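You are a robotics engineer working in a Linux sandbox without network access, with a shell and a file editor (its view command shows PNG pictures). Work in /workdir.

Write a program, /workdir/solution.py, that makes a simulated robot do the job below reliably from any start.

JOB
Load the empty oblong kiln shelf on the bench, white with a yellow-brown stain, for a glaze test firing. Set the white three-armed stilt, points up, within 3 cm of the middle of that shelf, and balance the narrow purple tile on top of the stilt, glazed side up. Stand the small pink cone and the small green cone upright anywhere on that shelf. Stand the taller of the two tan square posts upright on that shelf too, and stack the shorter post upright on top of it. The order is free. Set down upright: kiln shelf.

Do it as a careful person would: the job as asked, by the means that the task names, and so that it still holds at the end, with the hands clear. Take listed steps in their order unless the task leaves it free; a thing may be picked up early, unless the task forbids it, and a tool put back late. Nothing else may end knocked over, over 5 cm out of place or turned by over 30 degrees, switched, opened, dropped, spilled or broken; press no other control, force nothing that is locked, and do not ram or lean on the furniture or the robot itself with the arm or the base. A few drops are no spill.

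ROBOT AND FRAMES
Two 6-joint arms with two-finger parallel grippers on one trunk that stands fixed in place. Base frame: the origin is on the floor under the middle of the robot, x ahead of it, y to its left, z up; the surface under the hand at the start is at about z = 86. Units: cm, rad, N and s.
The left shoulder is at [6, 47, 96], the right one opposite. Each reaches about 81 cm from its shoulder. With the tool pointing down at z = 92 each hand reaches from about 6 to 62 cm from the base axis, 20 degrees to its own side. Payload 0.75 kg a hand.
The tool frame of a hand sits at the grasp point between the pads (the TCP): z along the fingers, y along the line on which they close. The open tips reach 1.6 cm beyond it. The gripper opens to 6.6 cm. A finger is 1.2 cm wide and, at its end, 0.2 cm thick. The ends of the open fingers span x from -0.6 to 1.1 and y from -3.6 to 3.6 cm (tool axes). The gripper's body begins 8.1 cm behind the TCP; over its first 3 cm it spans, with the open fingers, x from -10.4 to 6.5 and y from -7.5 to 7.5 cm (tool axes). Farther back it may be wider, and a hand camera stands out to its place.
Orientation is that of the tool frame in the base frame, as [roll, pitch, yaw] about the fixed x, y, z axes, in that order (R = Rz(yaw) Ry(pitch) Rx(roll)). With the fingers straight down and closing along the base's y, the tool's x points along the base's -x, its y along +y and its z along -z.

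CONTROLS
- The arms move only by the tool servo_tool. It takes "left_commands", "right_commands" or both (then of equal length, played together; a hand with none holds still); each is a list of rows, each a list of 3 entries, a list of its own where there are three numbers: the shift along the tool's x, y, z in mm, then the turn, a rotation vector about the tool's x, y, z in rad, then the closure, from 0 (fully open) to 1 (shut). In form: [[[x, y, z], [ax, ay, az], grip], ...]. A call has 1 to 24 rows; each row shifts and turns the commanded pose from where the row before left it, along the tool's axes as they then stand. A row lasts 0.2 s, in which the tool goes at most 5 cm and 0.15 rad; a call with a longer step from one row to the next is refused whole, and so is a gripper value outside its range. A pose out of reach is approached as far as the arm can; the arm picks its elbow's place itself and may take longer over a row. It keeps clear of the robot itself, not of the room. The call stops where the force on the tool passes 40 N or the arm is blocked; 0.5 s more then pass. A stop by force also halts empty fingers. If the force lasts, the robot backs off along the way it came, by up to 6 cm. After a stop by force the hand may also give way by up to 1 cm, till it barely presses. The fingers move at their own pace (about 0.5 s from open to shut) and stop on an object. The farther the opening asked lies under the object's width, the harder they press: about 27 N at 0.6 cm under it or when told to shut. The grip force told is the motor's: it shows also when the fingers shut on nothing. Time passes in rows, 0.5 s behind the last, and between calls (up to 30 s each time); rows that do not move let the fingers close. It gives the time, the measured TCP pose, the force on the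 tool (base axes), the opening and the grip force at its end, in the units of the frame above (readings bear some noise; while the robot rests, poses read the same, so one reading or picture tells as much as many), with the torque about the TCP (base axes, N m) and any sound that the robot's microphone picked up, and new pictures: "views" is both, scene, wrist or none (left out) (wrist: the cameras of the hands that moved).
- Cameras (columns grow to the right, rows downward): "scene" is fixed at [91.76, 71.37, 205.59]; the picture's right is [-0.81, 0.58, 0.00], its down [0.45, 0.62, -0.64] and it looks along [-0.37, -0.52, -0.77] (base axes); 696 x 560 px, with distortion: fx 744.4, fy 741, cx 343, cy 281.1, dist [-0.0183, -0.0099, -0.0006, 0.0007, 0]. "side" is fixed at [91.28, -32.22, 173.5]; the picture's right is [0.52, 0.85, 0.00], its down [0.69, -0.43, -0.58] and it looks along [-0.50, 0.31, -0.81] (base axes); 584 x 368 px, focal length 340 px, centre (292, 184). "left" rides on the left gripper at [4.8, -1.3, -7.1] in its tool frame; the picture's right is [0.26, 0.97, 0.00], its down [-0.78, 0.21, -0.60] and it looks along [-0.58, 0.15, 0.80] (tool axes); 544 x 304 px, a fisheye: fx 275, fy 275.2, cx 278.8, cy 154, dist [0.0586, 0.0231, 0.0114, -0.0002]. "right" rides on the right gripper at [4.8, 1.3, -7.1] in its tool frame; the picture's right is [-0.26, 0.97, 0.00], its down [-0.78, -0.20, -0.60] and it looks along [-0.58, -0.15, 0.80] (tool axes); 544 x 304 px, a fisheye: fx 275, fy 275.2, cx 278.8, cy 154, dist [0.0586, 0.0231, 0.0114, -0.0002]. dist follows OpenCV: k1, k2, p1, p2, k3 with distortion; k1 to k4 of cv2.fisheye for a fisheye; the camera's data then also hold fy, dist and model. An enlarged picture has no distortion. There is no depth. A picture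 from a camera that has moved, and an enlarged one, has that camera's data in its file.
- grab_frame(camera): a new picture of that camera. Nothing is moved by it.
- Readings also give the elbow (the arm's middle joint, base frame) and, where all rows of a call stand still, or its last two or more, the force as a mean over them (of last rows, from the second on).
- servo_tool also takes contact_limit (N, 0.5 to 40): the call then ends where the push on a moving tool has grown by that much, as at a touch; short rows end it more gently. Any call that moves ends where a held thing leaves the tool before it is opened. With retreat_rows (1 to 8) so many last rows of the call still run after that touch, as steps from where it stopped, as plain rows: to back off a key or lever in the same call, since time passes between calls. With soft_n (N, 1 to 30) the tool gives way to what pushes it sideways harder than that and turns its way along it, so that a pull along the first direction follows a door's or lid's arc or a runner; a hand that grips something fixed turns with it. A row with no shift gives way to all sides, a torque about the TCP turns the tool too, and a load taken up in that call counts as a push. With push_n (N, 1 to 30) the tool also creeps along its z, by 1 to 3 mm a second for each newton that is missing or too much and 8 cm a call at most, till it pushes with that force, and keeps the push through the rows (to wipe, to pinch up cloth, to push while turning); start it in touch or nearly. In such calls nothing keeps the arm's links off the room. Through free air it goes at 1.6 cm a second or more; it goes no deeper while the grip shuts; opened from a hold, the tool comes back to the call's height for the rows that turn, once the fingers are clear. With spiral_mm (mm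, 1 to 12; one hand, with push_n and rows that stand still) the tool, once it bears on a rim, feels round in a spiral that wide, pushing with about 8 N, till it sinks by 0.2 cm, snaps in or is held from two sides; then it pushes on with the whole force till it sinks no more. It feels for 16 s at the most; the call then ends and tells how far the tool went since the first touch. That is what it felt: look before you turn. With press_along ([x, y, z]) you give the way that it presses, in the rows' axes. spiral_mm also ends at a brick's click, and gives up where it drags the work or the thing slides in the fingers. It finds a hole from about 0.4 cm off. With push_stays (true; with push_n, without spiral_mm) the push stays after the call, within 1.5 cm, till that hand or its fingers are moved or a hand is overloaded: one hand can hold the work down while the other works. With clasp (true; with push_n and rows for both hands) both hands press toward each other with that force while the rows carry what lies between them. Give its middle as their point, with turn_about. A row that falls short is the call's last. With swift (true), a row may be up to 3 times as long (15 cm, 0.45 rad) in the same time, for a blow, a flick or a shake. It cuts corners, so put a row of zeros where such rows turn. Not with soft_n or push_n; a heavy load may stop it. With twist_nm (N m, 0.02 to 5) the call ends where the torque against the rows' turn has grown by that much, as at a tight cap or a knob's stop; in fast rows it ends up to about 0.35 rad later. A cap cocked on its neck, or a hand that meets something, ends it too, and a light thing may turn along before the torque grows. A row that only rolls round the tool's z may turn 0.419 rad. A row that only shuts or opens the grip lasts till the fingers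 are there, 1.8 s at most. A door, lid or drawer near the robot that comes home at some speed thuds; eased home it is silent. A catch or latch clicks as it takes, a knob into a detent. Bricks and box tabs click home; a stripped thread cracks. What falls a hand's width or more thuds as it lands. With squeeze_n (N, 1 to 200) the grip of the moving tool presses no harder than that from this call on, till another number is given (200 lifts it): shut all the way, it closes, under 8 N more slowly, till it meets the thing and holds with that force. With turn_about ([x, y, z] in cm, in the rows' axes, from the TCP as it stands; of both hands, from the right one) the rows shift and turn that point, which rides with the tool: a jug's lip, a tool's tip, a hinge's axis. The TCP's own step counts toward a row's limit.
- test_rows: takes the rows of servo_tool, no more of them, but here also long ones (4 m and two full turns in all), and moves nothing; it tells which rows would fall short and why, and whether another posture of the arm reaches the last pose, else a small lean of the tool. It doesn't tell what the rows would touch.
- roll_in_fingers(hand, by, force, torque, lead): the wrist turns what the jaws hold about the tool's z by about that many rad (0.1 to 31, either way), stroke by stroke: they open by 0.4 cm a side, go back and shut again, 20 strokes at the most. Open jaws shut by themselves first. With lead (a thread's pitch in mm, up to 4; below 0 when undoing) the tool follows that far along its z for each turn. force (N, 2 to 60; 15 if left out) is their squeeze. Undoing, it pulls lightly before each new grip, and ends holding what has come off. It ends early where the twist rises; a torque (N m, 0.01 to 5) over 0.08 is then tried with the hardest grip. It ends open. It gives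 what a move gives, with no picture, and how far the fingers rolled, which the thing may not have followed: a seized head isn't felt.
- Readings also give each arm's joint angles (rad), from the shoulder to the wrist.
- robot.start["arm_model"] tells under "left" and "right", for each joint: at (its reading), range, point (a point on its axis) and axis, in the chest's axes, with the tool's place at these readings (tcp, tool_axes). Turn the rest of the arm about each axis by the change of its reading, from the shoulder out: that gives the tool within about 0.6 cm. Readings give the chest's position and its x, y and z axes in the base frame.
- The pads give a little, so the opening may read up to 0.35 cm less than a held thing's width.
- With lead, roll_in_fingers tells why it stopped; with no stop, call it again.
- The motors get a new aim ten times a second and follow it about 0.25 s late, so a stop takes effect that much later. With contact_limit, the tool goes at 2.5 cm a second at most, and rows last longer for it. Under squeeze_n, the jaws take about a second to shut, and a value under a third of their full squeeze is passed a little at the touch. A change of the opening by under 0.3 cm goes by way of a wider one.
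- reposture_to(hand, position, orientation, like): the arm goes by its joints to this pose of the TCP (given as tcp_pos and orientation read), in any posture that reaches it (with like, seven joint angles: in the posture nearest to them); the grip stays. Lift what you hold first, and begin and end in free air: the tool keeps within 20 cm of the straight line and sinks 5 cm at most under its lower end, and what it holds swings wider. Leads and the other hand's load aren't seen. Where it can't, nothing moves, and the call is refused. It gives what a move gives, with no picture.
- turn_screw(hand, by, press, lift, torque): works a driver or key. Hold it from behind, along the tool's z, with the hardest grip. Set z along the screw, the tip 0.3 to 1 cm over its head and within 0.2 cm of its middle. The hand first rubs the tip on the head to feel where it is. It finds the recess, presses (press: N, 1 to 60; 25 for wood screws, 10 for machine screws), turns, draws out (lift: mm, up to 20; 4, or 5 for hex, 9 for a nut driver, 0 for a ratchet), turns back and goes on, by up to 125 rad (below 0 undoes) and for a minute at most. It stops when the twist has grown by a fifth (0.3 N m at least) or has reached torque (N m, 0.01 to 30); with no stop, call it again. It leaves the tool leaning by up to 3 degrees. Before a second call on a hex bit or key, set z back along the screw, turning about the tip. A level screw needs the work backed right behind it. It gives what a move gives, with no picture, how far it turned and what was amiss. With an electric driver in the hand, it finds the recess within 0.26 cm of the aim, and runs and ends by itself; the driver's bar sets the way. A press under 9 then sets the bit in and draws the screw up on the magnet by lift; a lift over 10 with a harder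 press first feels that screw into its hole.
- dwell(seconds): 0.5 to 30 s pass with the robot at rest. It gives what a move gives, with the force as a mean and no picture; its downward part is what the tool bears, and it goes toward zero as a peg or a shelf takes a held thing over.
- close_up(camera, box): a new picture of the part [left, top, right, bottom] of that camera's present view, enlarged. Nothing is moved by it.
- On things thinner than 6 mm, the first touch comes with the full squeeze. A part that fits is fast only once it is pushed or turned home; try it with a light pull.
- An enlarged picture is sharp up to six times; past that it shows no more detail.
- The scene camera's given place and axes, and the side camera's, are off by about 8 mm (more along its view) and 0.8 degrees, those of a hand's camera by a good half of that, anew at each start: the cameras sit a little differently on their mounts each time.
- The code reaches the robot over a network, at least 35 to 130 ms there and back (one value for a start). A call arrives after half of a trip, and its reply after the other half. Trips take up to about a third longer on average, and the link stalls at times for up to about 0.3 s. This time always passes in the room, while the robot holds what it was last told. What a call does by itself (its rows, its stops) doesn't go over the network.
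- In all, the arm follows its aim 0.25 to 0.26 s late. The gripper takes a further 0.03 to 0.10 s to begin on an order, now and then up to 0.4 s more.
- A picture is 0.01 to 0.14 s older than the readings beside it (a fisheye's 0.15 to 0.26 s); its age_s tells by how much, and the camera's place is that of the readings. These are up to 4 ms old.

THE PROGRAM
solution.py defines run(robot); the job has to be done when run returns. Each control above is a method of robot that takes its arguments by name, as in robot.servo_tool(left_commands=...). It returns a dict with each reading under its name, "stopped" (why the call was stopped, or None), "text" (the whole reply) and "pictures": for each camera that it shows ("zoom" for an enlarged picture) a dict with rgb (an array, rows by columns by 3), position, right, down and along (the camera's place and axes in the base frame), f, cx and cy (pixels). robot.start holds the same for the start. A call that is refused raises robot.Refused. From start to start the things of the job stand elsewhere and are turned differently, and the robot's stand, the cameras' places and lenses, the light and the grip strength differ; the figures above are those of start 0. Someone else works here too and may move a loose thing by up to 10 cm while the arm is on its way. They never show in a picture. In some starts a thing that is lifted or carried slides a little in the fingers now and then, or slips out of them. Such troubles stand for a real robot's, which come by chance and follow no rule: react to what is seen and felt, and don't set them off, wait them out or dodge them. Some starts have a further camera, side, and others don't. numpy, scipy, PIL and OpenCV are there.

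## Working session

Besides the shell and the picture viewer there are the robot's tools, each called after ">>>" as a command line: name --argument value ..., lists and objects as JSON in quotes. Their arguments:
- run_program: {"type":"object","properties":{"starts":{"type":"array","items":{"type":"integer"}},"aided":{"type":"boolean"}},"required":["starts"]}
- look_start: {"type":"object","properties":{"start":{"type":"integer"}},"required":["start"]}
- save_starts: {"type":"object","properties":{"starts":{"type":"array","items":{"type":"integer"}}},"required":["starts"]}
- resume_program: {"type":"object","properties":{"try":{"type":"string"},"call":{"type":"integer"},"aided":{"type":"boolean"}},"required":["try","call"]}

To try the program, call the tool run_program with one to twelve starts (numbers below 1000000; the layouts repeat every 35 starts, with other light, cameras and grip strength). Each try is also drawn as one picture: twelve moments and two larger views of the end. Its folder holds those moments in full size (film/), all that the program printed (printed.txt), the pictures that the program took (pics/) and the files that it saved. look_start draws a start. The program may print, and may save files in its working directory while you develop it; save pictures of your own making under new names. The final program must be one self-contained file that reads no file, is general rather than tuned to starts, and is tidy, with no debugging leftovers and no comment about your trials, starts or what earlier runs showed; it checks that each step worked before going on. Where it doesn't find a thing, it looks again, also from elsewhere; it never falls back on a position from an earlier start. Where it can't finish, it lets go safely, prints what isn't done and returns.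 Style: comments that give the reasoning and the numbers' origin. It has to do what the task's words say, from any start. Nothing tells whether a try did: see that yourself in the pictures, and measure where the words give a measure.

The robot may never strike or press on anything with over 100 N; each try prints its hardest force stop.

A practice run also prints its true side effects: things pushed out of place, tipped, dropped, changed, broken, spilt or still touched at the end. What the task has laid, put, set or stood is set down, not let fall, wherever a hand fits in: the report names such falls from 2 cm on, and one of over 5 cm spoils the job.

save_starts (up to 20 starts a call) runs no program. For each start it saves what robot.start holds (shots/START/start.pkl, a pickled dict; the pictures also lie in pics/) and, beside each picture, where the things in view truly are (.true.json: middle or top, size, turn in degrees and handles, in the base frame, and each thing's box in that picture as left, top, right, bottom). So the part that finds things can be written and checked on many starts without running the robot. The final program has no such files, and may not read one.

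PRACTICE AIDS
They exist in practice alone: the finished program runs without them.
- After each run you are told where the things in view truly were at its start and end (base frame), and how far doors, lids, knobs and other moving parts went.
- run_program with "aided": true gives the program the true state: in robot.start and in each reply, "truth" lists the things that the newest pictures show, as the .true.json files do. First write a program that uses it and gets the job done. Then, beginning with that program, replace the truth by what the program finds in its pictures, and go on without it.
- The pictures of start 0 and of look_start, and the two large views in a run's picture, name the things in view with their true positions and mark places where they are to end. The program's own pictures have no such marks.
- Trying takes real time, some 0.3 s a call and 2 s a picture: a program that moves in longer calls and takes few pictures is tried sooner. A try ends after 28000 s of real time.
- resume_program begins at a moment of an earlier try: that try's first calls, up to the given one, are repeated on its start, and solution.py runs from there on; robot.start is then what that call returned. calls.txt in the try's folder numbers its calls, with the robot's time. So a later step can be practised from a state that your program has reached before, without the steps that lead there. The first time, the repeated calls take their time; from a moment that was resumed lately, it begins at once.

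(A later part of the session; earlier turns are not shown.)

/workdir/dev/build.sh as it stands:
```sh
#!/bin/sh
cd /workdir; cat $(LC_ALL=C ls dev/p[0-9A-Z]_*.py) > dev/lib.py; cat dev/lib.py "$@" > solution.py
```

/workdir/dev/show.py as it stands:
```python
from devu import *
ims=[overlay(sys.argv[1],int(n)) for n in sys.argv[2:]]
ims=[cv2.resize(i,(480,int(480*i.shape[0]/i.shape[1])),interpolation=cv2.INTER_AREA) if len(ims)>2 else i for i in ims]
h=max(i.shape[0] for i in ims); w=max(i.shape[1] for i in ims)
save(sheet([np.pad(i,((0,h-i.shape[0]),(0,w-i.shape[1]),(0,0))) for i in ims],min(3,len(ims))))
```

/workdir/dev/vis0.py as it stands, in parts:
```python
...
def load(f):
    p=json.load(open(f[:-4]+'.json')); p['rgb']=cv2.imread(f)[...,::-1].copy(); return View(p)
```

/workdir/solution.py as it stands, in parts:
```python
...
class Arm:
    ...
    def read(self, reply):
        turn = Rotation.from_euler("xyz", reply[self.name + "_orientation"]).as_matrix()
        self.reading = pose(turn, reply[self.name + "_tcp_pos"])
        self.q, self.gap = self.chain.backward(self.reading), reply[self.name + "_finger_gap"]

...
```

```bash
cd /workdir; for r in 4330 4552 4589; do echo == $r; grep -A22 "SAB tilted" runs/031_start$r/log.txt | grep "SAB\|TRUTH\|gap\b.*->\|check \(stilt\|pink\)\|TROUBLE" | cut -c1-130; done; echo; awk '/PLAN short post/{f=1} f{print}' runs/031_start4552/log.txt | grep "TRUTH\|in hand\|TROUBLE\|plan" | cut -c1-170
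```

```text
== 4330
 120.5 SAB tilted stilt
 120.5 TROUBLE forced c62
 130.6       TRUTH stilt [31.8 -0.6 89.9] y122.0 t26 foot 87.0
 138.1       TRUTH stilt [31.8 -0.5 88.2] y122.0 t26 foot 85.3
 139.3       TRUTH stilt [31.8 -0.5 87.9] y122.0 t26 foot 85.0
 140.7       TRUTH stilt [31.6 -0.8 87.2] y119.0 t0 foot 86.0
 140.7   gap 3.6 -> 3.59 c73
 144.4    check stilt True q0.97 s0.82 [0.04 0.06 0.  ] [ 0.   -0.   -1.45] 
 368.3 SAB tilted pink cone
 368.3 TROUBLE forced c200
 374.9       TRUTH pink cone [ 40.6 -32.7  89.9] y45.0 t25 foot 88.1
 381.3       TRUTH pink cone [ 40.6 -32.7  88. ] y45.0 t25 foot 86.2
 382.4       TRUTH pink cone [ 40.4 -32.7  88. ] y44.0 t25 foot 86.3
 383.6       TRUTH pink cone [ 40.6 -32.7  88.2] y45.0 t25 foot 86.5
 385.6       TRUTH pink cone [ 40.7 -32.6  87.7] y45.0 t25 foot 86.0
 390.4       TRUTH pink cone [ 40.7 -32.4  87.1] y46.0 t0 foot 86.0
 390.4   gap 5.0 -> 4.97 c217
 394.9    check pink cone True q0.98 s1.00 [-0.13 -0.    0.  ] [0.   0.   1.12] 
== 4552
 123.0 SAB tilted stilt
 123.0 TROUBLE forced c61
 133.5       TRUTH stilt [43.7 -8.4 89.9] y-2.0 t26 foot 86.9
 142.1       TRUTH stilt [43.9 -8.2 90.3] y-3.0 t25 foot 87.5
 144.3       TRUTH stilt [43.7 -8.3 88.4] y-3.0 t25 foot 85.6
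 145.5       TRUTH stilt [43.8 -8.2 87.9] y-3.0 t24 foot 85.1
 147.0       TRUTH stilt [43.6 -8.5 87.2] y-1.0 t0 foot 86.0
 147.0   gap 3.6 -> 3.57 c74
 150.8    check stilt True q0.97 s0.88 [0.   0.11 0.  ] [ 0.   -0.   -0.48] 
 401.2 SAB tilted pink cone
 401.2 TROUBLE forced c203
 408.6       TRUTH pink cone [ 42.8 -28.5  89.7] y-135.0 t27 foot 87.9
 414.2       TRUTH pink cone [ 42.8 -28.4  88. ] y-135.0 t27 foot 86.2
 415.4       TRUTH pink cone [ 42.8 -28.4  87.8] y-135.0 t26 foot 86.1
 416.6       TRUTH pink cone [ 43.  -28.3  88.2] y-135.0 t26 foot 86.5
 417.8       TRUTH pink cone [ 42.8 -28.5  87.7] y-135.0 t26 foot 86.0
 419.2       TRUTH pink cone [ 42.5 -28.8  87.1] y-135.0 t0 foot 86.0
 419.2   gap 5.0 -> 4.98 c217
 423.8    check pink cone True q0.98 s1.00 [-0.09 -0.11  0.  ] [-0.    0.    0.66] 
== 4589
 126.4 SAB tilted stilt
 126.4 TROUBLE forced c62
 128.3    check pink cone True q0.97 s1.00 [-0.06  0.1   0.  ] [-0.   0.  -0.6] 
 138.4       TRUTH stilt [31.3 10.8 90.2] y-79.0 t26 foot 87.3
 143.2       TRUTH stilt [28.6 12.4 90.1] y-123.0 t26 foot 87.2
 151.1       TRUTH stilt [28.2 12.6 88.3] y-124.0 t26 foot 85.3
 152.2       TRUTH stilt [28.2 12.6 87.9] y-124.0 t26 foot 85.0
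 154.6       TRUTH stilt [28.4 12.4 87.9] y-123.0 t25 foot 85.0
 156.9       TRUTH stilt [28.2 12.9 87.2] y-122.0 t0 foot 86.0
 156.9   gap 3.6 -> 3.61 c76

 666.6       TRUTH short post [27.3  9.5 90.6] y-85.0 t0 foot 88.1
 667.4       TRUTH short post [27.4  9.6 90.8] y-85.0 t0 foot 88.3
 667.4    in hand 0.99/0.73 1.00/0.89 u 0.88/0.76 0.54/0.89 n4 [-0.01  0.03 -0.18] [-0.65  0.58 -0.46] gap 3.74 (27.24 9.63 88.26 y6 t0.9)
 667.4  replan short post 4.4 1s right False -> (59.68 -5.19 98.35 y-45) lean 47 at [0.02 0.08 2.36] c352
 675.1       TRUTH short post [41.7 -6.6 88.6] y-113.0 t1 foot 86.0
 679.3       TRUTH short post [ 54.7  -7.5 102.1] y-130.0 t1 foot 99.5
 680.1    in hand 0.99/0.89 0.98/0.79 u 0.16/0.82 0.32/0.91 n80 [ 1.3  -0.03  1.85] [ 0.36 -0.21  0.4 ] gap 3.74 (54.78 -7.20 99.60 y-40)
 680.1 TROUBLE the short post has shifted in the fingers c357
 686.4    in hand 0.98/0.79 1.00/0.89 u 0.98/0.79 1.00/0.89 n4 [ 0. -0.  0.] [0. 0. 0.] gap 3.74 (54.87 -7.21 99.56 y-40)
 686.4  replan short post 3.6 0s right False -> (59.68 -5.19 98.35 y-45) lean 46 at [-0.02 -0.36  4.58] c361
 691.1       TRUTH short post [ 55.7  -7.2 104.4] y-131.0 t1 foot 101.8
 691.9    in hand 0.98/0.79 1.00/0.90 u 0.98/0.79 1.00/0.90 n4 [ 0. -0.  0.] [0. 0. 0.] gap 3.74 (55.83 -6.90 101.94 y-41)
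 696.5       TRUTH short post [ 59.4  -5.3 103.9] y-135.0 t0 foot 101.3
 697.2    in hand 0.99/0.79 0.99/0.91 u 0.98/0.79 0.80/0.90 n4 [ 0.02  0.05 -0.04] [-0.85 -0.16 -0.61] gap 3.74 (59.52 -4.90 101.46 y-43)
 703.1       TRUTH short post [ 59.6  -5.5 103.7] y-136.0 t0 foot 101.2
 705.1       TRUTH short post [ 59.4  -5.5 102.1] y-136.0 t0 foot 99.6
 706.2       TRUTH short post [ 59.7  -5.5 102.5] y-136.0 t1 foot 100.0
 707.0       TRUTH short post [ 59.7  -5.5 102.8] y-136.0 t1 foot 100.2
 707.0    in hand 0.96/0.79 0.98/0.90 u 0.99/0.79 0.61/0.91 n4 [ 0.04 -0.06 -0.1 ] [ 0.71 -0.82  1.25] gap 3.74 (59.80 -5.19 100.19 y-46 t1.1)
 712.8       TRUTH short post [ 59.7  -5.5 102.4] y-134.0 t1 foot 99.8
 714.5       TRUTH short post [ 59.6  -5.4 101. ] y-135.0 t1 foot 98.5
 716.9       TRUTH short post [ 59.6  -5.3 101.7] y-135.0 t0 foot 99.1
 718.0       TRUTH short post [ 59.7  -5.5 101.6] y-135.0 t1 foot 99.0
 719.2       TRUTH short post [ 59.7  -5.5 100.9] y-135.0 t0 foot 98.4
```

```bash
cd /workdir; cp dev/p[0-9A-Z]_*.py keep/; sh dev/build.sh dev/dbg.py; python -c "import ast;ast.parse(open('solution.py').read())"; du -sh runs; df -h /workdir | tail -1
```

```text
5.2G	runs
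/dev/vda        252G  7.0G   75G   9% /
```

>>> run_program --starts '[4626,4663,4700,4737,4774,4811,4848,4885,4922,4959,4996,5033]' --aided true

```text
start 4626: the program ran to its end; ended at 464 s after 294 calls; force stops 0; side effects: none; picture: runs/032_start4626/film.png
truly, at the start (base frame, cm): kiln stilt middle [34.8, 16.5, 87.2], turned -118.0 degrees; half kiln shelf top [70.8, 11.4, 88.2], turned -108.0 degrees; liner tile middle [32.5, 3.7, 86.5], turned -27.0 degrees; firing cone middle [26.3, -6.1, 87.1], turned 173.0 degrees; guard cone middle [42.3, -24.8, 87.1], turned -150.0 degrees; kiln post middle [38.4, 24.6, 91.1], turned -82.0 degrees; short kiln post middle [31.9, 37.6, 88.5], turned 137.0 degrees; firing cone tip middle [26.2, -6.1, 89.5], turned to 0.0 degrees (shut 0.0, open 95.0); guard cone tip middle [42.3, -24.8, 89.5], turned to 0.0 degrees (shut 0.0, open 95.0)
truly, at the end (base frame, cm): kiln stilt middle [69.7, 11.8, 89.4], turned 136.0 degrees; half kiln shelf top [70.8, 11.4, 88.2], turned -108.0 degrees; liner tile middle [70.1, 10.9, 89.9], turned -16.0 degrees; firing cone middle [56.0, -5.7, 89.3], turned 44.0 degrees; guard cone middle [64.3, -8.5, 89.3], turned -30.0 degrees; kiln post middle [68.0, 30.7, 93.3], turned -15.0 degrees; short kiln post middle [67.9, 30.8, 100.9], turned -105.0 degrees
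truly, parts that move: firing cone tip turns from 0 (shut) to 95 (open) degrees: 0 at the start, 0 to 0 on the way, 0 at the end; guard cone tip turns from 0 (shut) to 95 (open) degrees: 0 at the start, 0 to 0 on the way, 0 at the end; kitchen scale tare button slides from 0 (shut) to 2 (open) mm: -0 at the start, -0 to -0 on the way, -0 at the end
The shelf is loaded.
sim 464 real 1008 cpu 41 calls 294 pics 94

start 4663: the program ran to its end; ended at 470 s after 302 calls; force stops 0; side effects: none; picture: runs/032_start4663/film.png
truly, at the start (base frame, cm): kiln stilt middle [34.7, 9.2, 87.2], turned 1.0 degrees; half kiln shelf top [58.9, 14.0, 88.2], turned -90.0 degrees; liner tile middle [30.1, -3.7, 86.5], turned 78.0 degrees; firing cone middle [29.9, -17.1, 87.1], turned -26.0 degrees; guard cone middle [34.9, -28.9, 87.1], turned -170.0 degrees; kiln post middle [40.6, 26.2, 91.1], turned -55.0 degrees; short kiln post middle [30.3, 35.4, 88.5], turned -14.0 degrees; firing cone tip middle [30.0, -17.2, 89.5], turned to 0.0 degrees (shut 0.0, open 95.0); guard cone tip middle [34.8, -28.9, 89.5], turned to 0.0 degrees (shut 0.0, open 95.0); half kiln shelf middle [58.9, 14.0, 87.1], turned -90.0 degrees
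truly, at the end (base frame, cm): kiln stilt middle [59.4, 14.0, 89.4], turned 14.0 degrees; half kiln shelf top [58.9, 14.0, 88.2], turned -90.0 degrees; liner tile middle [58.6, 13.4, 89.9], turned 165.0 degrees; firing cone middle [52.2, -5.2, 89.3], turned 43.0 degrees; guard cone middle [61.0, -6.7, 89.3], turned -32.0 degrees; kiln post middle [51.9, 31.2, 93.3], turned -17.0 degrees; short kiln post middle [51.8, 31.2, 100.9], turned -18.0 degrees
truly, parts that move: firing cone tip turns from 0 (shut) to 95 (open) degrees: 0 at the start, 0 to 0 on the way, 0 at the end; guard cone tip turns from 0 (shut) to 95 (open) degrees: 0 at the start, 0 to 0 on the way, 0 at the end; kitchen scale tare button slides from 0 (shut) to 2 (open) mm: -0 at the start, -0 to -0 on the way, -0 at the end
Looking again, as the short post is not where it was.
The shelf is loaded.
sim 470 real 1028 cpu 52 calls 302 pics 101

start 4700: the program ran to its end; ended at 516 s after 338 calls; force stops 0; side effects: none; picture: runs/032_start4700/film.png
truly, at the start (base frame, cm): kiln stilt middle [29.4, 20.1, 87.2], turned 80.0 degrees; half kiln shelf top [63.2, 14.9, 88.2], turned 85.0 degrees; liner tile middle [34.4, 0.3, 86.5], turned -134.0 degrees; firing cone middle [24.4, -6.6, 87.1], turned 113.0 degrees; guard cone middle [30.5, -25.1, 87.1], turned 146.0 degrees; kiln post middle [41.7, 23.6, 91.1], turned -12.0 degrees; short kiln post middle [31.5, 40.9, 88.5], turned 15.0 degrees; firing cone tip middle [24.3, -6.5, 89.5], turned to 0.0 degrees (shut 0.0, open 95.0); guard cone tip middle [30.5, -25.1, 89.5], turned to 0.0 degrees (shut 0.0, open 95.0); half kiln shelf middle [63.2, 14.9, 87.1], turned 85.0 degrees
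truly, at the end (base frame, cm): kiln stilt middle [63.8, 15.2, 89.4], turned 15.0 degrees; half kiln shelf top [63.2, 14.9, 88.2], turned 85.0 degrees; liner tile middle [63.0, 14.5, 89.9], turned -14.0 degrees; firing cone middle [57.7, 32.9, 89.3], turned 165.0 degrees; guard cone middle [52.9, -5.2, 89.3], turned -134.0 degrees; kiln post middle [66.8, 35.6, 93.3], turned -15.0 degrees; short kiln post middle [66.9, 35.8, 100.9], turned -11.0 degrees
truly, parts that move: firing cone tip turns from 0 (shut) to 95 (open) degrees: 0 at the start, 0 to 0 on the way, 0 at the end; guard cone tip turns from 0 (shut) to 95 (open) degrees: 0 at the start, 0 to 0 on the way, 0 at the end
Looking again, as the stilt is not where it was.
Looking again, as the tall post is not where it was.
Looking again, as the tall post is not where it was.
The shelf is loaded.
sim 515 real 1102 cpu 58 calls 338 pics 110

start 4737: the program ran to its end; ended at 420 s after 281 calls; force stops 0; side effects: none; picture: runs/032_start4737/film.png
truly, at the start (base frame, cm): kiln stilt middle [30.4, -6.0, 87.2], turned 75.0 degrees; half kiln shelf top [60.4, -12.2, 88.2], turned 86.0 degrees; liner tile middle [28.7, -16.8, 86.5], turned -161.0 degrees; firing cone middle [26.2, -26.9, 87.1], turned -93.0 degrees; guard cone middle [35.0, -23.4, 87.1], turned -3.0 degrees; kiln post middle [40.9, -3.3, 91.1], turned -123.0 degrees; short kiln post middle [26.9, 20.4, 88.5], turned -160.0 degrees; guard cone tip middle [35.1, -23.4, 89.5], turned to 0.0 degrees (shut 0.0, open 95.0); firing cone tip middle [26.2, -27.0, 89.5], turned to 0.0 degrees (shut 0.0, open 95.0); half kiln shelf middle [60.4, -12.2, 87.1], turned 86.0 degrees
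truly, at the end (base frame, cm): kiln stilt middle [60.3, -11.6, 89.4], turned 104.0 degrees; half kiln shelf top [60.4, -12.2, 88.2], turned 86.0 degrees; liner tile middle [60.4, -11.7, 89.9], turned -166.0 degrees; firing cone middle [52.2, -29.1, 89.3], turned -166.0 degrees; guard cone middle [64.3, -31.7, 89.3], turned 29.0 degrees; kiln post middle [53.0, 9.3, 93.3], turned -136.0 degrees; short kiln post middle [52.8, 9.3, 100.9], turned 133.0 degrees; kitchen scale tare button middle [54.4, 69.5, 87.9], slid to -0.0 (shut 0.0, open 0.2)
truly, parts that move: guard cone tip turns from 0 (shut) to 95 (open) degrees: 0 at the start, 0 to 0 on the way, 0 at the end; firing cone tip turns from 0 (shut) to 95 (open) degrees: 0 at the start, 0 to 0 on the way, 0 at the end; kitchen scale tare button slides from 0 (shut) to 2 (open) mm: -0 at the start, -0 to -0 on the way, -0 at the end
The shelf is loaded.
sim 420 real 952 cpu 47 calls 281 pics 94

start 4774: the program ran to its end; ended at 432 s after 286 calls; force stops 0; side effects: none; picture: runs/032_start4774/film.png
truly, at the start (base frame, cm): kiln stilt middle [32.0, 21.0, 87.2], turned 36.0 degrees; half kiln shelf top [55.2, 1.6, 88.2], turned -91.0 degrees; liner tile middle [36.6, 2.8, 86.5], turned 98.0 degrees; firing cone middle [29.6, -7.0, 87.1], turned -85.0 degrees; guard cone middle [34.2, -26.8, 87.1], turned -28.0 degrees; kiln post middle [26.5, 32.8, 91.1], turned -84.0 degrees; short kiln post middle [35.6, 34.5, 88.5], turned -148.0 degrees; firing cone tip middle [29.6, -7.1, 89.5], turned to 0.0 degrees (shut 0.0, open 95.0); guard cone tip middle [34.2, -26.9, 89.5], turned to 0.0 degrees (shut 0.0, open 95.0); half kiln shelf middle [55.2, 1.6, 87.1], turned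 -91.0 degrees
truly, at the end (base frame, cm): kiln stilt middle [54.6, 1.6, 89.4], turned -119.0 degrees; half kiln shelf top [55.2, 1.6, 88.2], turned -91.0 degrees; liner tile middle [54.6, 1.6, 89.9], turned 152.0 degrees; firing cone middle [48.0, -15.8, 89.3], turned -150.0 degrees; guard cone middle [60.2, -17.5, 89.3], turned 30.0 degrees; kiln post middle [48.7, 21.0, 93.3], turned -119.0 degrees; short kiln post middle [48.6, 20.9, 100.9], turned -121.0 degrees
truly, parts that move: firing cone tip turns from 0 (shut) to 95 (open) degrees: 0 at the start, 0 to 0 on the way, 0 at the end; guard cone tip turns from 0 (shut) to 95 (open) degrees: 0 at the start, 0 to 0 on the way, 0 at the end; kitchen scale tare button slides from 0 (shut) to 2 (open) mm: -0 at the start, -0 to -0 on the way, -0 at the end
The shelf is loaded.
sim 432 real 982 cpu 42 calls 286 pics 92

start 4811: the program ran to its end; ended at 422 s after 277 calls; force stops 0; side effects: none; picture: runs/032_start4811/film.png
truly, at the start (base frame, cm): kiln stilt middle [38.9, -12.2, 87.2], turned -60.0 degrees; half kiln shelf top [71.5, -17.1, 88.2], turned -57.0 degrees; liner tile middle [35.7, -20.9, 86.5], turned -13.0 degrees; firing cone middle [41.6, -29.2, 87.1], turned 74.0 degrees; guard cone middle [37.2, -42.3, 87.1], turned 44.0 degrees; kiln post middle [42.5, -0.3, 91.1], turned -4.0 degrees; short kiln post middle [35.2, 22.3, 88.5], turned 67.0 degrees; firing cone tip middle [41.6, -29.1, 89.5], turned to 0.0 degrees (shut 0.0, open 95.0); guard cone tip middle [37.3, -42.2, 89.5], turned to 0.0 degrees (shut 0.0, open 95.0)
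truly, at the end (base frame, cm): kiln stilt middle [71.5, -17.6, 89.4], turned -15.0 degrees; half kiln shelf top [71.5, -17.1, 88.2], turned -57.0 degrees; liner tile middle [70.8, -17.0, 89.9], turned 14.0 degrees; firing cone middle [57.2, -7.7, 89.3], turned -135.0 degrees; guard cone middle [72.8, -35.0, 89.3], turned 16.0 degrees; kiln post middle [61.6, 1.5, 93.3], turned 45.0 degrees; short kiln post middle [61.5, 1.5, 100.9], turned 136.0 degrees
truly, parts that move: firing cone tip turns from 0 (shut) to 95 (open) degrees: 0 at the start, 0 to 0 on the way, 0 at the end; guard cone tip turns from 0 (shut) to 95 (open) degrees: 0 at the start, 0 to 0 on the way, 0 at the end
The shelf is loaded.
sim 422 real 922 cpu 39 calls 277 pics 92

start 4848: the program ran to its end; ended at 448 s after 303 calls; force stops 0; side effects: none; picture: runs/032_start4848/film.png
truly, at the start (base frame, cm): kiln stilt middle [35.6, 15.0, 87.2], turned 151.0 degrees; half kiln shelf top [59.2, 14.4, 88.2], turned -102.0 degrees; liner tile middle [33.8, -1.4, 86.5], turned -48.0 degrees; firing cone middle [29.4, -11.3, 87.1], turned -110.0 degrees; guard cone middle [46.4, -22.7, 87.1], turned -80.0 degrees; kiln post middle [31.5, 24.1, 91.1], turned 68.0 degrees; short kiln post middle [33.0, 32.4, 88.5], turned -134.0 degrees; firing cone tip middle [29.4, -11.4, 89.5], turned to 0.0 degrees (shut 0.0, open 95.0); guard cone tip middle [46.4, -22.8, 89.5], turned to 0.0 degrees (shut 0.0, open 95.0); half kiln shelf middle [59.2, 14.4, 87.1], turned -102.0 degrees
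truly, at the end (base frame, cm): kiln stilt middle [59.9, 14.2, 89.4], turned 0.0 degrees; half kiln shelf top [59.2, 14.4, 88.2], turned -102.0 degrees; liner tile middle [59.1, 13.9, 89.9], turned -29.0 degrees; firing cone middle [46.3, -4.2, 89.3], turned -135.0 degrees; guard cone middle [59.9, -7.1, 89.3], turned 44.0 degrees; kiln post middle [56.3, 32.9, 93.3], turned 75.0 degrees; short kiln post middle [56.3, 32.8, 100.9], turned -105.0 degrees
truly, parts that move: firing cone tip turns from 0 (shut) to 95 (open) degrees: 0 at the start, 0 to 0 on the way, 0 at the end; guard cone tip turns from 0 (shut) to 95 (open) degrees: 0 at the start, 0 to 0 on the way, 0 at the end; kitchen scale tare button slides from 0 (shut) to 2 (open) mm: -0 at the start, -0 to -0 on the way, -0 at the end
The shelf is loaded.
sim 448 real 973 cpu 42 calls 303 pics 92

start 4885: the program ran to its end; ended at 488 s after 333 calls; force stops 1, the hardest at 40 N; side effects: none; picture: runs/032_start4885/film.png
truly, at the start (base frame, cm): kiln stilt middle [37.1, -18.8, 87.2], turned 151.0 degrees; half kiln shelf top [67.9, -23.0, 88.2], turned 108.0 degrees; liner tile middle [37.3, -34.4, 86.5], turned 126.0 degrees; firing cone middle [27.0, -35.9, 87.1], turned -35.0 degrees; guard cone middle [35.1, -54.1, 87.1], turned -107.0 degrees; kiln post middle [27.2, -9.2, 91.1], turned 67.0 degrees; short kiln post middle [43.4, 12.1, 88.5], turned -84.0 degrees; guard cone tip middle [35.1, -54.2, 89.5], turned to 0.0 degrees (shut 0.0, open 95.0); firing cone tip middle [27.1, -35.9, 89.5], turned to 0.0 degrees (shut 0.0, open 95.0); kitchen scale tare button middle [54.4, 59.5, 87.9], slid to -0.0 (shut 0.0, open 0.2); square tile middle [57.0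, 47.0, 86.5], turned -96.0 degrees
truly, at the end (base frame, cm): kiln stilt middle [68.4, -22.6, 89.4], turned 60.0 degrees; half kiln shelf top [67.9, -23.0, 88.2], turned 109.0 degrees; liner tile middle [68.5, -23.6, 89.9], turned -150.0 degrees; firing cone middle [64.7, -40.7, 89.3], turned -89.0 degrees; guard cone middle [56.3, -10.3, 89.3], turned 31.0 degrees; kiln post middle [72.4, -36.2, 93.3], turned 90.0 degrees; short kiln post middle [72.5, -36.3, 100.9], turned 179.0 degrees
truly, parts that move: guard cone tip turns from 0 (shut) to 95 (open) degrees: 0 at the start, 0 to 0 on the way, 0 at the end; firing cone tip turns from 0 (shut) to 95 (open) degrees: 0 at the start, 0 to 0 on the way, 0 at the end; kitchen scale tare button slides from 0 (shut) to 2 (open) mm: -0 at the start, -0 to -0 on the way, -0 at the end; second kiln isolator lever turns from -40 (shut) to 40 (open) degrees: 40 at the start, 40 to 40 on the way, 40 at the end
Looking again, as stopped in row 1 (right hand): the force on the tool passed its limit at 40 N (the readings are from after the stop); the commanded pose is now the measured one.
The shelf is loaded.
sim 488 real 1080 cpu 54 calls 333 pics 110

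start 4922: the program ran to its end; ended at 465 s after 302 calls; force stops 0; side effects: none; picture: runs/032_start4922/film.png
truly, at the start (base frame, cm): kiln stilt middle [32.3, -2.0, 87.2], turned 87.0 degrees; half kiln shelf top [63.3, 13.5, 88.2], turned -100.0 degrees; liner tile middle [39.7, -6.5, 86.5], turned -102.0 degrees; firing cone middle [28.6, -9.4, 87.1], turned 176.0 degrees; guard cone middle [31.3, -19.8, 87.1], turned -74.0 degrees; kiln post middle [28.2, 11.5, 91.1], turned -84.0 degrees; short kiln post middle [37.3, 32.6, 88.5], turned -125.0 degrees; firing cone tip middle [28.5, -9.4, 89.5], turned to 0.0 degrees (shut 0.0, open 95.0); guard cone tip middle [31.3, -19.9, 89.5], turned to 0.0 degrees (shut 0.0, open 95.0); half kiln shelf middle [63.3, 13.5, 87.1], turned -100.0 degrees
truly, at the end (base frame, cm): kiln stilt middle [63.4, 14.0, 89.4], turned 75.0 degrees; half kiln shelf top [63.3, 13.5, 88.2], turned -100.0 degrees; liner tile middle [63.3, 14.1, 89.9], turned -15.0 degrees; firing cone middle [53.0, -4.1, 89.3], turned -135.0 degrees; guard cone middle [64.8, -7.9, 89.3], turned 45.0 degrees; kiln post middle [59.6, 33.6, 93.3], turned -15.0 degrees; short kiln post middle [59.6, 33.7, 100.9], turned -103.0 degrees; kitchen scale tare button middle [54.4, 74.5, 87.9], slid to -0.0 (shut 0.0, open 0.2)
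truly, parts that move: firing cone tip turns from 0 (shut) to 95 (open) degrees: 0 at the start, 0 to 0 on the way, 0 at the end; guard cone tip turns from 0 (shut) to 95 (open) degrees: 0 at the start, 0 to 0 on the way, 0 at the end; kitchen scale tare button slides from 0 (shut) to 2 (open) mm: -0 at the start, -0 to -0 on the way, -0 at the end
The shelf is loaded.
sim 465 real 1028 cpu 45 calls 302 pics 99

start 4959: the program ran to its end; ended at 481 s after 291 calls; force stops 0; side effects: none; picture: runs/032_start4959/film.png
truly, at the start (base frame, cm): kiln stilt middle [28.4, 6.5, 87.2], turned 73.0 degrees; half kiln shelf top [60.6, 10.9, 88.2], turned 100.0 degrees; liner tile middle [34.9, -8.5, 86.5], turned -177.0 degrees; firing cone middle [29.6, -2.2, 87.1], turned -74.0 degrees; guard cone middle [25.1, -28.0, 87.1], turned 85.0 degrees; kiln post middle [25.1, 22.9, 91.1], turned 176.0 degrees; short kiln post middle [34.5, 40.0, 88.5], turned -93.0 degrees; firing cone tip middle [29.6, -2.3, 89.5], turned to 0.0 degrees (shut 0.0, open 95.0); guard cone tip middle [25.1, -27.9, 89.5], turned to 0.0 degrees (shut 0.0, open 95.0); half kiln shelf middle [60.6, 10.9, 87.1], turned 100.0 degrees
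truly, at the end (base frame, cm): kiln stilt middle [60.2, 11.2, 89.4], turned 135.0 degrees; half kiln shelf top [60.6, 10.9, 88.2], turned 100.0 degrees; liner tile middle [61.1, 10.6, 89.9], turned 104.0 degrees; firing cone middle [50.9, 26.8, 89.3], turned -30.0 degrees; guard cone middle [55.4, -11.2, 89.3], turned 30.0 degrees; kiln post middle [59.2, 30.2, 93.3], turned -104.0 degrees; short kiln post middle [59.2, 30.2, 100.9], turned -103.0 degrees
truly, parts that move: firing cone tip turns from 0 (shut) to 95 (open) degrees: 0 at the start, 0 to 0 on the way, 0 at the end; guard cone tip turns from 0 (shut) to 95 (open) degrees: 0 at the start, 0 to 0 on the way, 0 at the end
Looking again, as the stilt is not where it was.
The shelf is loaded.
sim 480 real 1027 cpu 48 calls 291 pics 98

start 4996: the program ran to its end; ended at 420 s after 281 calls; force stops 0; side effects: none; picture: runs/032_start4996/film.png
truly, at the start (base frame, cm): kiln stilt middle [26.7, -4.5, 87.2], turned -26.0 degrees; half kiln shelf top [57.2, -6.3, 88.2], turned -77.0 degrees; liner tile middle [36.1, -12.9, 86.5], turned 87.0 degrees; firing cone middle [27.9, -19.2, 87.1], turned 29.0 degrees; guard cone middle [32.8, -35.2, 87.1], turned 15.0 degrees; kiln post middle [33.8, 9.0, 91.1], turned 15.0 degrees; short kiln post middle [31.7, 26.9, 88.5], turned -56.0 degrees; firing cone tip middle [27.9, -19.1, 89.5], turned to 0.0 degrees (shut 0.0, open 95.0); guard cone tip middle [32.9, -35.2, 89.5], turned to 0.0 degrees (shut 0.0, open 95.0); half kiln shelf middle [57.2, -6.3, 87.1], turned -77.0 degrees
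truly, at the end (base frame, cm): kiln stilt middle [57.4, -7.1, 89.4], turned -29.0 degrees; half kiln shelf top [57.2, -6.3, 88.2], turned -77.0 degrees; liner tile middle [57.3, -7.1, 89.9], turned 61.0 degrees; firing cone middle [54.8, -26.5, 89.3], turned 30.0 degrees; guard cone middle [51.6, -20.4, 89.3], turned -43.0 degrees; kiln post middle [45.8, 10.7, 93.3], turned 46.0 degrees; short kiln post middle [45.7, 10.8, 100.9], turned -44.0 degrees
truly, parts that move: firing cone tip turns from 0 (shut) to 95 (open) degrees: 0 at the start, 0 to 0 on the way, 0 at the end; guard cone tip turns from 0 (shut) to 95 (open) degrees: 0 at the start, 0 to 0 on the way, 0 at the end
The shelf is loaded.
sim 419 real 911 cpu 40 calls 281 pics 90

start 5033: the program ran to its end; ended at 414 s after 278 calls; force stops 0; side effects: none; picture: runs/032_start5033/film.png
truly, at the start (base frame, cm): kiln stilt middle [26.4, -6.6, 87.2], turned -170.0 degrees; half kiln shelf top [63.7, -22.6, 88.2], turned -92.0 degrees; liner tile middle [30.4, -21.3, 86.5], turned -22.0 degrees; firing cone middle [31.6, -37.8, 87.1], turned -170.0 degrees; guard cone middle [44.5, -46.4, 87.1], turned -152.0 degrees; kiln post middle [40.4, 13.2, 91.1], turned -163.0 degrees; short kiln post middle [32.4, 15.3, 88.5], turned 178.0 degrees; firing cone tip middle [31.5, -37.8, 89.5], turned to 0.0 degrees (shut 0.0, open 95.0); guard cone tip middle [44.4, -46.5, 89.5], turned to 0.0 degrees (shut 0.0, open 95.0); square tile middle [57.0, 47.0, 86.5], turned -96.0 degrees; kitchen scale tare button middle [54.4, 59.5, 87.9], slid to -0.0 (shut 0.0, open 0.2); kitchen scale middle [63.0, 65.0, 86.9], turned -90.0 degrees; half kiln shelf middle [63.7, -22.6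, 87.1], turned -92.0 degrees; sponge middle [71.0, 45.0, 87.6]
truly, at the end (base frame, cm): kiln stilt middle [63.3, -22.6, 89.4], turned -180.0 degrees; half kiln shelf top [63.7, -22.6, 88.2], turned -92.0 degrees; liner tile middle [64.2, -23.0, 89.9], turned 30.0 degrees; firing cone middle [56.2, -39.9, 89.3], turned -165.0 degrees; guard cone middle [64.8, -43.6, 89.3], turned -165.0 degrees; kiln post middle [56.0, -1.2, 93.3], turned 136.0 degrees; short kiln post middle [56.0, -1.1, 100.9], turned 136.0 degrees
truly, parts that move: firing cone tip turns from 0 (shut) to 95 (open) degrees: 0 at the start, 0 to 0 on the way, 0 at the end; guard cone tip turns from 0 (shut) to 95 (open) degrees: 0 at the start, 0 to 0 on the way, 0 at the end; kitchen scale tare button slides from 0 (shut) to 2 (open) mm: -0 at the start, -0 to -0 on the way, -0 at the end; second kiln isolator lever turns from -40 (shut) to 40 (open) degrees: 40 at the start, 40 to 40 on the way, 40 at the end
The shelf is loaded.
sim 414 real 931 cpu 38 calls 278 pics 90
```

```bash
cd /workdir; grep -B14 -A12 "CALL.*passed its limit" runs/032_start4885/log.txt | cut -c1-190; echo ======; awk '/PLAN tall post/{f=1} f{print} /PLAN short post/{exit}' runs/032_start4700/log.txt | grep "TRUTH\|in hand\|TROUBLE\|plan\|PLAN\|check tall\|search" | cut -c1-170
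```

```text
 164.9   gap 4.3 -> 4.28 c117
 167.8   move right [ 62.55 -27.61  95.26] first [-0.07  0.07  0.17] miss [-0.07  0.07  0.17] 0.1 deg calls 1 lead [ 1. -0.  2.  0.  0.  0.]
 168.6   look right v034 c120 was off [-0.05 -0.02 -0.03] [ 0.13 -0.07 -0.01] deg sd 0.02 
 168.6    check tile True q1.00 s1.00 [ 0.13  0.02 -0.  ] [ 0.   -0.    0.11] 
 176.6   scene v035 c123
 176.6 PLAN pink cone 2.3 0s right (26.26 -36.95 86.00 y-35) -> (66.17 -42.77 88.20 y0) lean 28 at [0.   0.   0.43] c123
 178.2   gap 5.0 -> 5.0 c124
 182.9   look right v036 c127 was off [-0.1   0.07 -0.06] [ 0.06 -0.07 -0.03] deg sd 0.02 
 182.9    check pink cone True q0.94 s1.00 [0.03 0.05 0.  ] [-0.    0.   -0.29] 
 182.9   move right [ 24.62 -35.7   94.65] first None miss [ 0.18 -0.05  0.18] 0.2 deg calls 0 lead [ 0. -0.  0.  0.  0.  0.]
 186.3   move right [ 25.93 -36.65  88.17] first [ 0.09 -0.04  0.18] miss [ 0.09 -0.04  0.18] 0.3 deg calls 1 lead [ 0. -0.  0.  0.  0.  0.]
 187.0   look right v037 c130 was off [ 0.06  0.02 -0.03] [-0.05  0.01 -0.22] deg sd 0.04 
 187.0    check pink cone True q0.96 s1.00 [ 0.1  -0.07  0.  ] [-0.    0.   -0.82] 
 189.5   move right [ 26.39 -36.97  86.43] first [-0.02  0.01  0.06] miss [-0.02  0.01  0.06] 0.2 deg calls 1 lead [ 0. -0.  0.  0.  0.  0.]
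 190.4   CALL 132 servo_tool stopped in row 1 (right hand): the force on the tool passed its limit at 40 N (the readings are from after the stop); the commanded pose is now the measured one 
 190.4 TROUBLE stopped in row 1 (right hand): the force on the tool passed its limit at 40 N (the readings are from after the stop); the commanded pose is now the measured one c132
 191.5   gap 4.87 -> 4.86 c133
 194.9   move right [ 25.06 -35.87  93.39] first [-0.1   0.01 -0.1 ] miss [-0.1   0.01 -0.1 ] 0.4 deg calls 1 lead [ 0. -0.  0.  0.  0.  0.]
 195.6   sync right c135 [ 1. -5. -5. -5.  1.  0.]
 206.7   scene v038 c139
 206.7 PLAN pink cone 2.4 0s right (26.39 -36.97 86.00 y-36) -> (63.96 -41.67 88.20 y-90) lean 20 at [0.   0.   0.36] c139
 208.4   gap 5.8 -> 5.76 c140
 215.7   look right v039 c144 was off [ 0.   -0.04 -0.02] [-0.01  0.07  0.11] deg sd 0.02 
 215.7    check pink cone True q0.98 s1.00 [-0.06  0.14  0.  ] [-0.   -0.   -0.52] 
 217.5   move right [ 25.45 -37.99  94.65] first [0.02 0.07 0.01] miss [0.02 0.07 0.01] 0.3 deg calls 1 lead [ 0. -0.  0.  0.  0.  0.]
 220.5   move right [ 26.14 -37.08  88.14] first [0.01 0.05 0.09] miss [0.01 0.05 0.09] 0.4 deg calls 1 lead [ 0. -0.  0.  0.  0.  0.]
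 221.2   look right v040 c148 was off [0.02 0.01 0.  ] [-0.03 -0.01  0.  ] deg sd 0.02 
======
 373.6 PLAN tall post 4.2 2s left (41.52 25.58 86.00 y77) -> (66.42 35.76 88.20 y75) lean 28 at [0.   0.   6.15] c242
 384.0    check tall post True q0.98 s1.00 [-0.02  0.04  0.  ] [0.   0.   0.67] 
 388.1    check tall post True q0.98 s1.00 [-0.01 -0.    0.  ] [ 0.    0.   -0.11] 
 396.2       TRUTH tall post [41.6 23.7 93.1] y-12.0 t0 foot 88.0
 397.0    in hand 0.92/0.75 0.98/0.89 u 0.72/0.75 0.88/0.89 n4 [-0.11 -0.03 -0.06] [-0.15 -0.05  0.26] gap 4.15 (41.41 25.68 88.10 y78)
 397.0  replan tall post 3.7 2s left False -> (66.58 37.51 88.20 y75) lean 28 at [0.02 0.1  6.  ] c257
 402.7       TRUTH tall post [47.4 31.  95.2] y-13.0 t1 foot 90.1
 403.5    in hand 0.92/0.77 0.99/0.87 u 0.92/0.77 0.99/0.87 n4 [ 0. -0.  0.] [0. 0. 0.] gap 4.15 (47.28 33.03 90.22 y77)
 408.7       TRUTH tall post [62.8 38.2 98.1] y-15.0 t0 foot 93.0
 409.5    in hand 0.92/0.76 0.92/0.76 u 0.95/0.75 0.54/0.39 n110 [-0.06 -0.03  0.04] [0.15 0.67 1.  ] gap 4.15 (62.70 40.06 93.06 y74)
 412.9       TRUTH tall post [66.5 35.9 95.7] y-14.0 t1 foot 90.5
 413.7    in hand 0.97/0.79 u 0.91/0.77 n2 [ 0.03  0.08 -0.02] [ 0.18 -0.12 -1.36] gap 4.15 (66.43 37.70 90.68 y76)
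 418.1       TRUTH tall post [66.6 35.7 93.9] y-15.0 t0 foot 88.8
 419.2       TRUTH tall post [66.7 35.6 93.6] y-15.0 t0 foot 88.5
 420.4       TRUTH tall post [66.8 35.6 93.3] y-15.0 t0 foot 88.2
 428.4    check tall post True q0.97 s1.00 [ 0.09 -0.01  0.  ] [-0.   -0.    0.61] 
 435.9 PLAN short post 4.6 3s left (31.36 43.02 86.00 y14) -> (66.68 37.50 98.35 y-14) lean 35 at [0.   0.   2.52] c281
```

```bash
cd /workdir; grep -B7 -A5 "TROUBLE the tall" runs/032_start4700/log.txt | cut -c1-170; grep "TRUTH tall" runs/032_start4700/log.txt | head -5;  grep -n "TRUTH pink" runs/032_start4885/log.txt | head -4; sed -n 130,134p runs/032_start4885/calls.txt | cut -c1-200; python - <<'EOF'
import pickle,numpy as np
np.set_printoptions(precision=3,suppress=True,linewidth=170)
J=pickle.load(open('runs/032_start4885/joints.pkl','rb'))
for j in J:
    if 185<j['t']<196: print(j['t'],j['q'],(j['aim']-j['q'])*1000,round(j['z'],2))
EOF
cd dev; OMP_NUM_THREADS=1 timeout 100 python show.py 032_start4885 36 37 38
```

```text
 469.8    check tall post True q1.00 s0.79 [ 0.01 -0.02  0.  ] [ 0.    0.   -0.85] 
 473.3       TRUTH short post [ 66.6  35.8 104.1] y-13.0 t1 foot 101.5
 473.3   follow left 11.0 miss [ 0.12 -0.17 -0.23] q [ 0.18  0.49  1.01  0.02  1.01 -0.08]
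 474.1   look left v088 c306 was off [ 0.23 -2.75  0.04] [-1.05  0.94 -1.27] deg sd 0.73 
 474.1   scene v089 c307 [ 66.28  36.67 104.35]
 474.1    in hand 0.98/0.72 0.44/0.73 u 0.98/0.72 0.44/0.73 n155 [-0.  0.  0.] [0. 0. 0.] gap 3.75 (66.33 36.58 101.92 y-15)
 474.1    check tall post True q0.66 s0.80 [ 2.    0.82 -1.59] [ 7.91 -3.61  6.67] 
 474.1 TROUBLE the tall post is not where it was c307
 478.2   look left v090 c310 was off [ 0.29 -0.63 -0.11] [-0.03  0.44 -0.27] deg sd 0.27 
 478.2   scene v091 c311 [ 66.42  36.98 104.29]
 478.2    in hand 0.99/0.72 0.39/0.69 u 0.99/0.72 0.39/0.69 n155 [-0.  0.  0.] [0. 0. 0.] gap 3.75 (66.48 36.90 101.85 y-15)
 478.2    search tall post (66.64 36.73 88.20 y76) 0.6s
 478.2    check tall post True q0.53 s0.77 [-2.04 -1.57  1.59] [-7.94  3.55 -5.88] 
 478.2 TROUBLE the tall post is not where it was c311
 482.4   look left v092 c314 was off [ 0.17 -0.9  -0.08] [-0.26  0.36 -0.39] deg sd 0.26 
 482.4   scene v093 c315 [ 66.37  36.77 104.35]
 482.4    in hand 0.96/0.72 0.34/0.72 u 0.96/0.72 0.34/0.72 n155 [-0.  0.  0.] [0. 0. 0.] gap 3.75 (66.43 36.68 101.92 y-15)
 482.4    check tall post True q0.83 s0.60 [-0.14 -0.17  0.  ] [0.   0.   0.21] 
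 482.4  replan short post 5.4 0s left False -> (66.50 36.56 98.35 y-14) lean 36 at [-0.06  0.05  2.43] c315
   0.0       TRUTH tall post [41.7 23.6 91.1] y-12.0 t0 foot 86.0
 396.2       TRUTH tall post [41.6 23.7 93.1] y-12.0 t0 foot 88.0
 402.7       TRUTH tall post [47.4 31.  95.2] y-13.0 t1 foot 90.1
 408.7       TRUTH tall post [62.8 38.2 98.1] y-15.0 t0 foot 93.0
 412.9       TRUTH tall post [66.5 35.9 95.7] y-14.0 t1 foot 90.5
3:   0.0       TRUTH pink cone [ 27.  -35.9  87.1] y-35.0 t0 foot 86.0
149: 227.3       TRUTH pink cone [ 27.  -35.8  89.3] y-36.0 t0 foot 88.2
155: 231.7       TRUTH pink cone [ 42.2 -37.8  89.2] y-58.0 t0 foot 88.0
156: 235.1       TRUTH pink cone [ 56.3 -39.6  91.4] y-77.0 t0 foot 90.3
130 187.1 s close_up
131 189.5 s servo_tool
132 190.4 s servo_tool
133 191.5 s servo_tool
134 194.9 s servo_tool
186.3 [ 0.942 -0.238  2.515 -0.63   0.963  1.912] [ -9.648  -3.282   0.935  -1.206  -2.869 -11.825] 87.99
189.5 [ 0.913 -0.186  2.538 -0.669  0.893  1.954] [-4.667  0.868  2.027 -0.207 -2.52  -3.554] 86.36
194.9 [ 0.993 -0.367  2.408 -0.556  1.179  1.811] [  3.258 -14.864 -10.414   1.491   3.743   1.93 ] 93.49
```

View /workdir/dev/v.png

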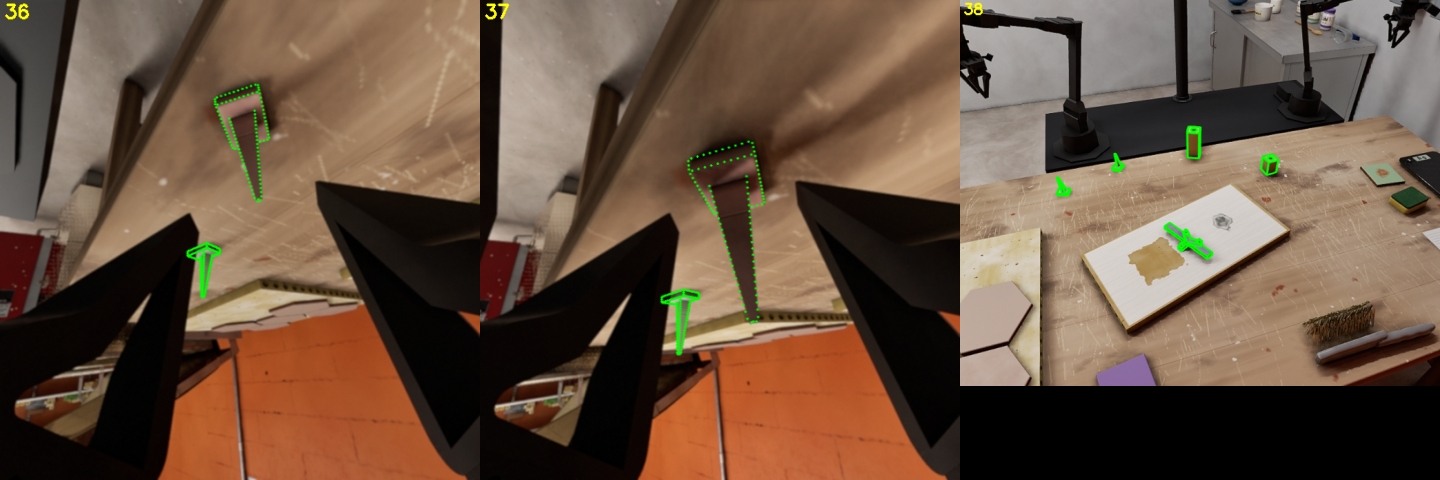

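```bash
cd /workdir; awk '/PLAN short post/{f=1} f{print}' runs/032_start4700/log.txt | grep "TRUTH\|in hand\|look\|check tall" | cut -c1-150; sed -n 130,200p dev/p4_map.py; cd dev; OMP_NUM_THREADS=1 timeout 100 python show.py 032_start4700 88 89 90 92 94 96
```

```text
 445.3   look left v080 c285 was off [-0.02 -0.05 -0.03] [-0.04  0.   -0.1 ] deg sd 0.02 
 449.3   look left v081 c288 was off [0.   0.02 0.02] [ 0.01 -0.03 -0.03] deg sd 0.01 
 454.7       TRUTH short post [31.7 40.7 88.6] y15.0 t0 foot 86.0
 456.9       TRUTH short post [31.3 40.9 90.8] y15.0 t0 foot 88.2
 457.7   look left v082 c294 was off [ 0.01  0.01 -0.04] [-0.02  0.02 -0.01] deg sd 0.01 
 457.7    in hand 0.93/0.71 0.97/0.93 u 0.72/0.71 0.55/0.94 n4 [-0.01 -0.07 -0.18] [-0.29  0.15  0.25] gap 3.75 (31.24 43.06 88.32 y14)
 462.9       TRUTH short post [47.  46.6 93.3] y3.0 t0 foot 90.7
 463.7   look left v084 c298 was off [ 0.03  0.06 -0.  ] [-0.04  0.15  0.06] deg sd 0.03 
 463.7    in hand 0.95/0.68 0.97/0.97 u 0.91/0.67 0.97/0.96 n4 [-0.01  0.01 -0.  ] [-0.05  0.16 -0.03] gap 3.75 (47.00 48.60 90.84 y3)
 469.0       TRUTH short post [ 62.3  40.  104.5] y-10.0 t0 foot 102.0
 469.8   look left v086 c302 was off [-0.07  0.2   0.09] [-0.31 -0.01 -0.08] deg sd 0.15 
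 469.8    in hand 0.96/0.71 0.96/0.71 u 0.96/0.71 0.62/0.83 n80 [-0.05 -0.03  0.08] [0.27 0.43 0.55] gap 3.75 (62.19 41.84 102.08 y-11)
 469.8    check tall post True q1.00 s0.79 [ 0.01 -0.02  0.  ] [ 0.    0.   -0.85] 
 473.3       TRUTH short post [ 66.6  35.8 104.1] y-13.0 t1 foot 101.5
 474.1   look left v088 c306 was off [ 0.23 -2.75  0.04] [-1.05  0.94 -1.27] deg sd 0.73 
 474.1    in hand 0.98/0.72 0.44/0.73 u 0.98/0.72 0.44/0.73 n155 [-0.  0.  0.] [0. 0. 0.] gap 3.75 (66.33 36.58 101.92 y-15)
 474.1    check tall post True q0.66 s0.80 [ 2.    0.82 -1.59] [ 7.91 -3.61  6.67] 
 478.2   look left v090 c310 was off [ 0.29 -0.63 -0.11] [-0.03  0.44 -0.27] deg sd 0.27 
 478.2    in hand 0.99/0.72 0.39/0.69 u 0.99/0.72 0.39/0.69 n155 [-0.  0.  0.] [0. 0. 0.] gap 3.75 (66.48 36.90 101.85 y-15)
 478.2    check tall post True q0.53 s0.77 [-2.04 -1.57  1.59] [-7.94  3.55 -5.88] 
 482.4   look left v092 c314 was off [ 0.17 -0.9  -0.08] [-0.26  0.36 -0.39] deg sd 0.26 
 482.4    in hand 0.96/0.72 0.34/0.72 u 0.96/0.72 0.34/0.72 n155 [-0.  0.  0.] [0. 0. 0.] gap 3.75 (66.43 36.68 101.92 y-15)
 482.4    check tall post True q0.83 s0.60 [-0.14 -0.17  0.  ] [0.   0.   0.21] 
 485.5       TRUTH short post [ 66.7  35.8 103.7] y-13.0 t1 foot 101.1
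 486.3   look left v094 c318 was off [ 0.28 -0.68 -0.08] [-0.08  0.41 -0.3 ] deg sd 0.26 
 486.3    in hand 0.99/0.73 0.99/0.73 u 0.97/0.72 0.39/0.65 n155 [-0.01  0.06  0.01] [ 0.2  -0.02 -1.09] gap 3.75 (66.53 36.94 101.40 y-13)
 486.3    check tall post True q0.83 s0.59 [0.04 0.23 0.  ] [-0.   0.   0.6] 
 490.1       TRUTH short post [ 66.6  35.8 101.9] y-13.0 t1 foot 99.3
 491.3       TRUTH short post [ 66.5  35.6 101.9] y-13.0 t1 foot 99.3
 492.5       TRUTH short post [ 66.7  35.7 102.2] y-13.0 t1 foot 99.6
 493.3   look left v096 c324 was off [ 0.1  -0.42 -0.07] [ 0.08  0.22 -0.12] deg sd 0.24 
 493.3    in hand 0.98/0.73 0.45/0.55 u 0.98/0.73 0.45/0.55 n155 [-0. -0.  0.] [0. 0. 0.] gap 3.75 (66.58 37.03 99.87 y-14)
 493.3    check tall post True q0.93 s0.52 [0.12 0.16 0.  ] [0.   0.   2.14] 
 499.3       TRUTH short post [ 66.7  35.8 101. ] y-11.0 t1 foot 98.4
 500.5       TRUTH short post [ 66.9  35.7 101. ] y-11.0 t0 foot 98.4
 508.0   look left v098 c334 was off [ 0.06 -0.46 -0.03] [ 0.02  0.12 -0.06] deg sd 0.25 
def locate_camera(view, surfaces, shelf, others, spread):
    """Moves the view's frame to where the maps and the shelf's border put it.

    `surfaces` lists (map, frame, usable pixels). Gives the covariance of the result, or None with
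    the frame unchanged if too few patches agree.
    """
    given, spread = view.frame, np.asarray(spread, float)
    height = max(given[2, 3] - BENCH_Z, 8)
    first = min(2 * (spread[0] + 1.5 * height * spread[3]), 5.0)
    for reach in ([first] if first > 1 else []) + [1.0, 0.4]:
        found = [match for plane, frame, usable in surfaces
                 for match in plane.matches(view, frame, usable(view), reach)]
        if len(found) < 6:
            view.frame = given
            return None
        found = tuple(np.array(part) for part in zip(*found))
        if reach > 0.5:
            step, agree = consensus(view, found, spread if reach > 1 else spread / 2)
            view.frame = nudged(view.frame, step)
            found = tuple(part[agree] for part in found)
        border = strong(edge_matches(view, SHAPES["shelf"], shelf, {1.0: 10, 0.4: 4}.get(reach, 0), others,
                                     whiteness=True), 0.12) if reach <= 1 else None

        def residuals(x):
            camera = nudged(given, x)
            misses = patch_misses(view, found, camera).ravel() / 0.04
            return misses if border is None else np.r_[misses, edge_misses(view, border, shelf, camera) / 0.8]

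        x, covariance = robust_fit(residuals, difference(view.frame, given), spread, 1.0 if reach < 0.5 else 2.5)
        view.frame = nudged(given, x)
    close = np.linalg.norm(patch_misses(view, found, view.frame), axis=1) < 0.1
    if close.sum() < 8 or close.mean() < 0.5:
        view.frame = given
        return None
    return covariance
```

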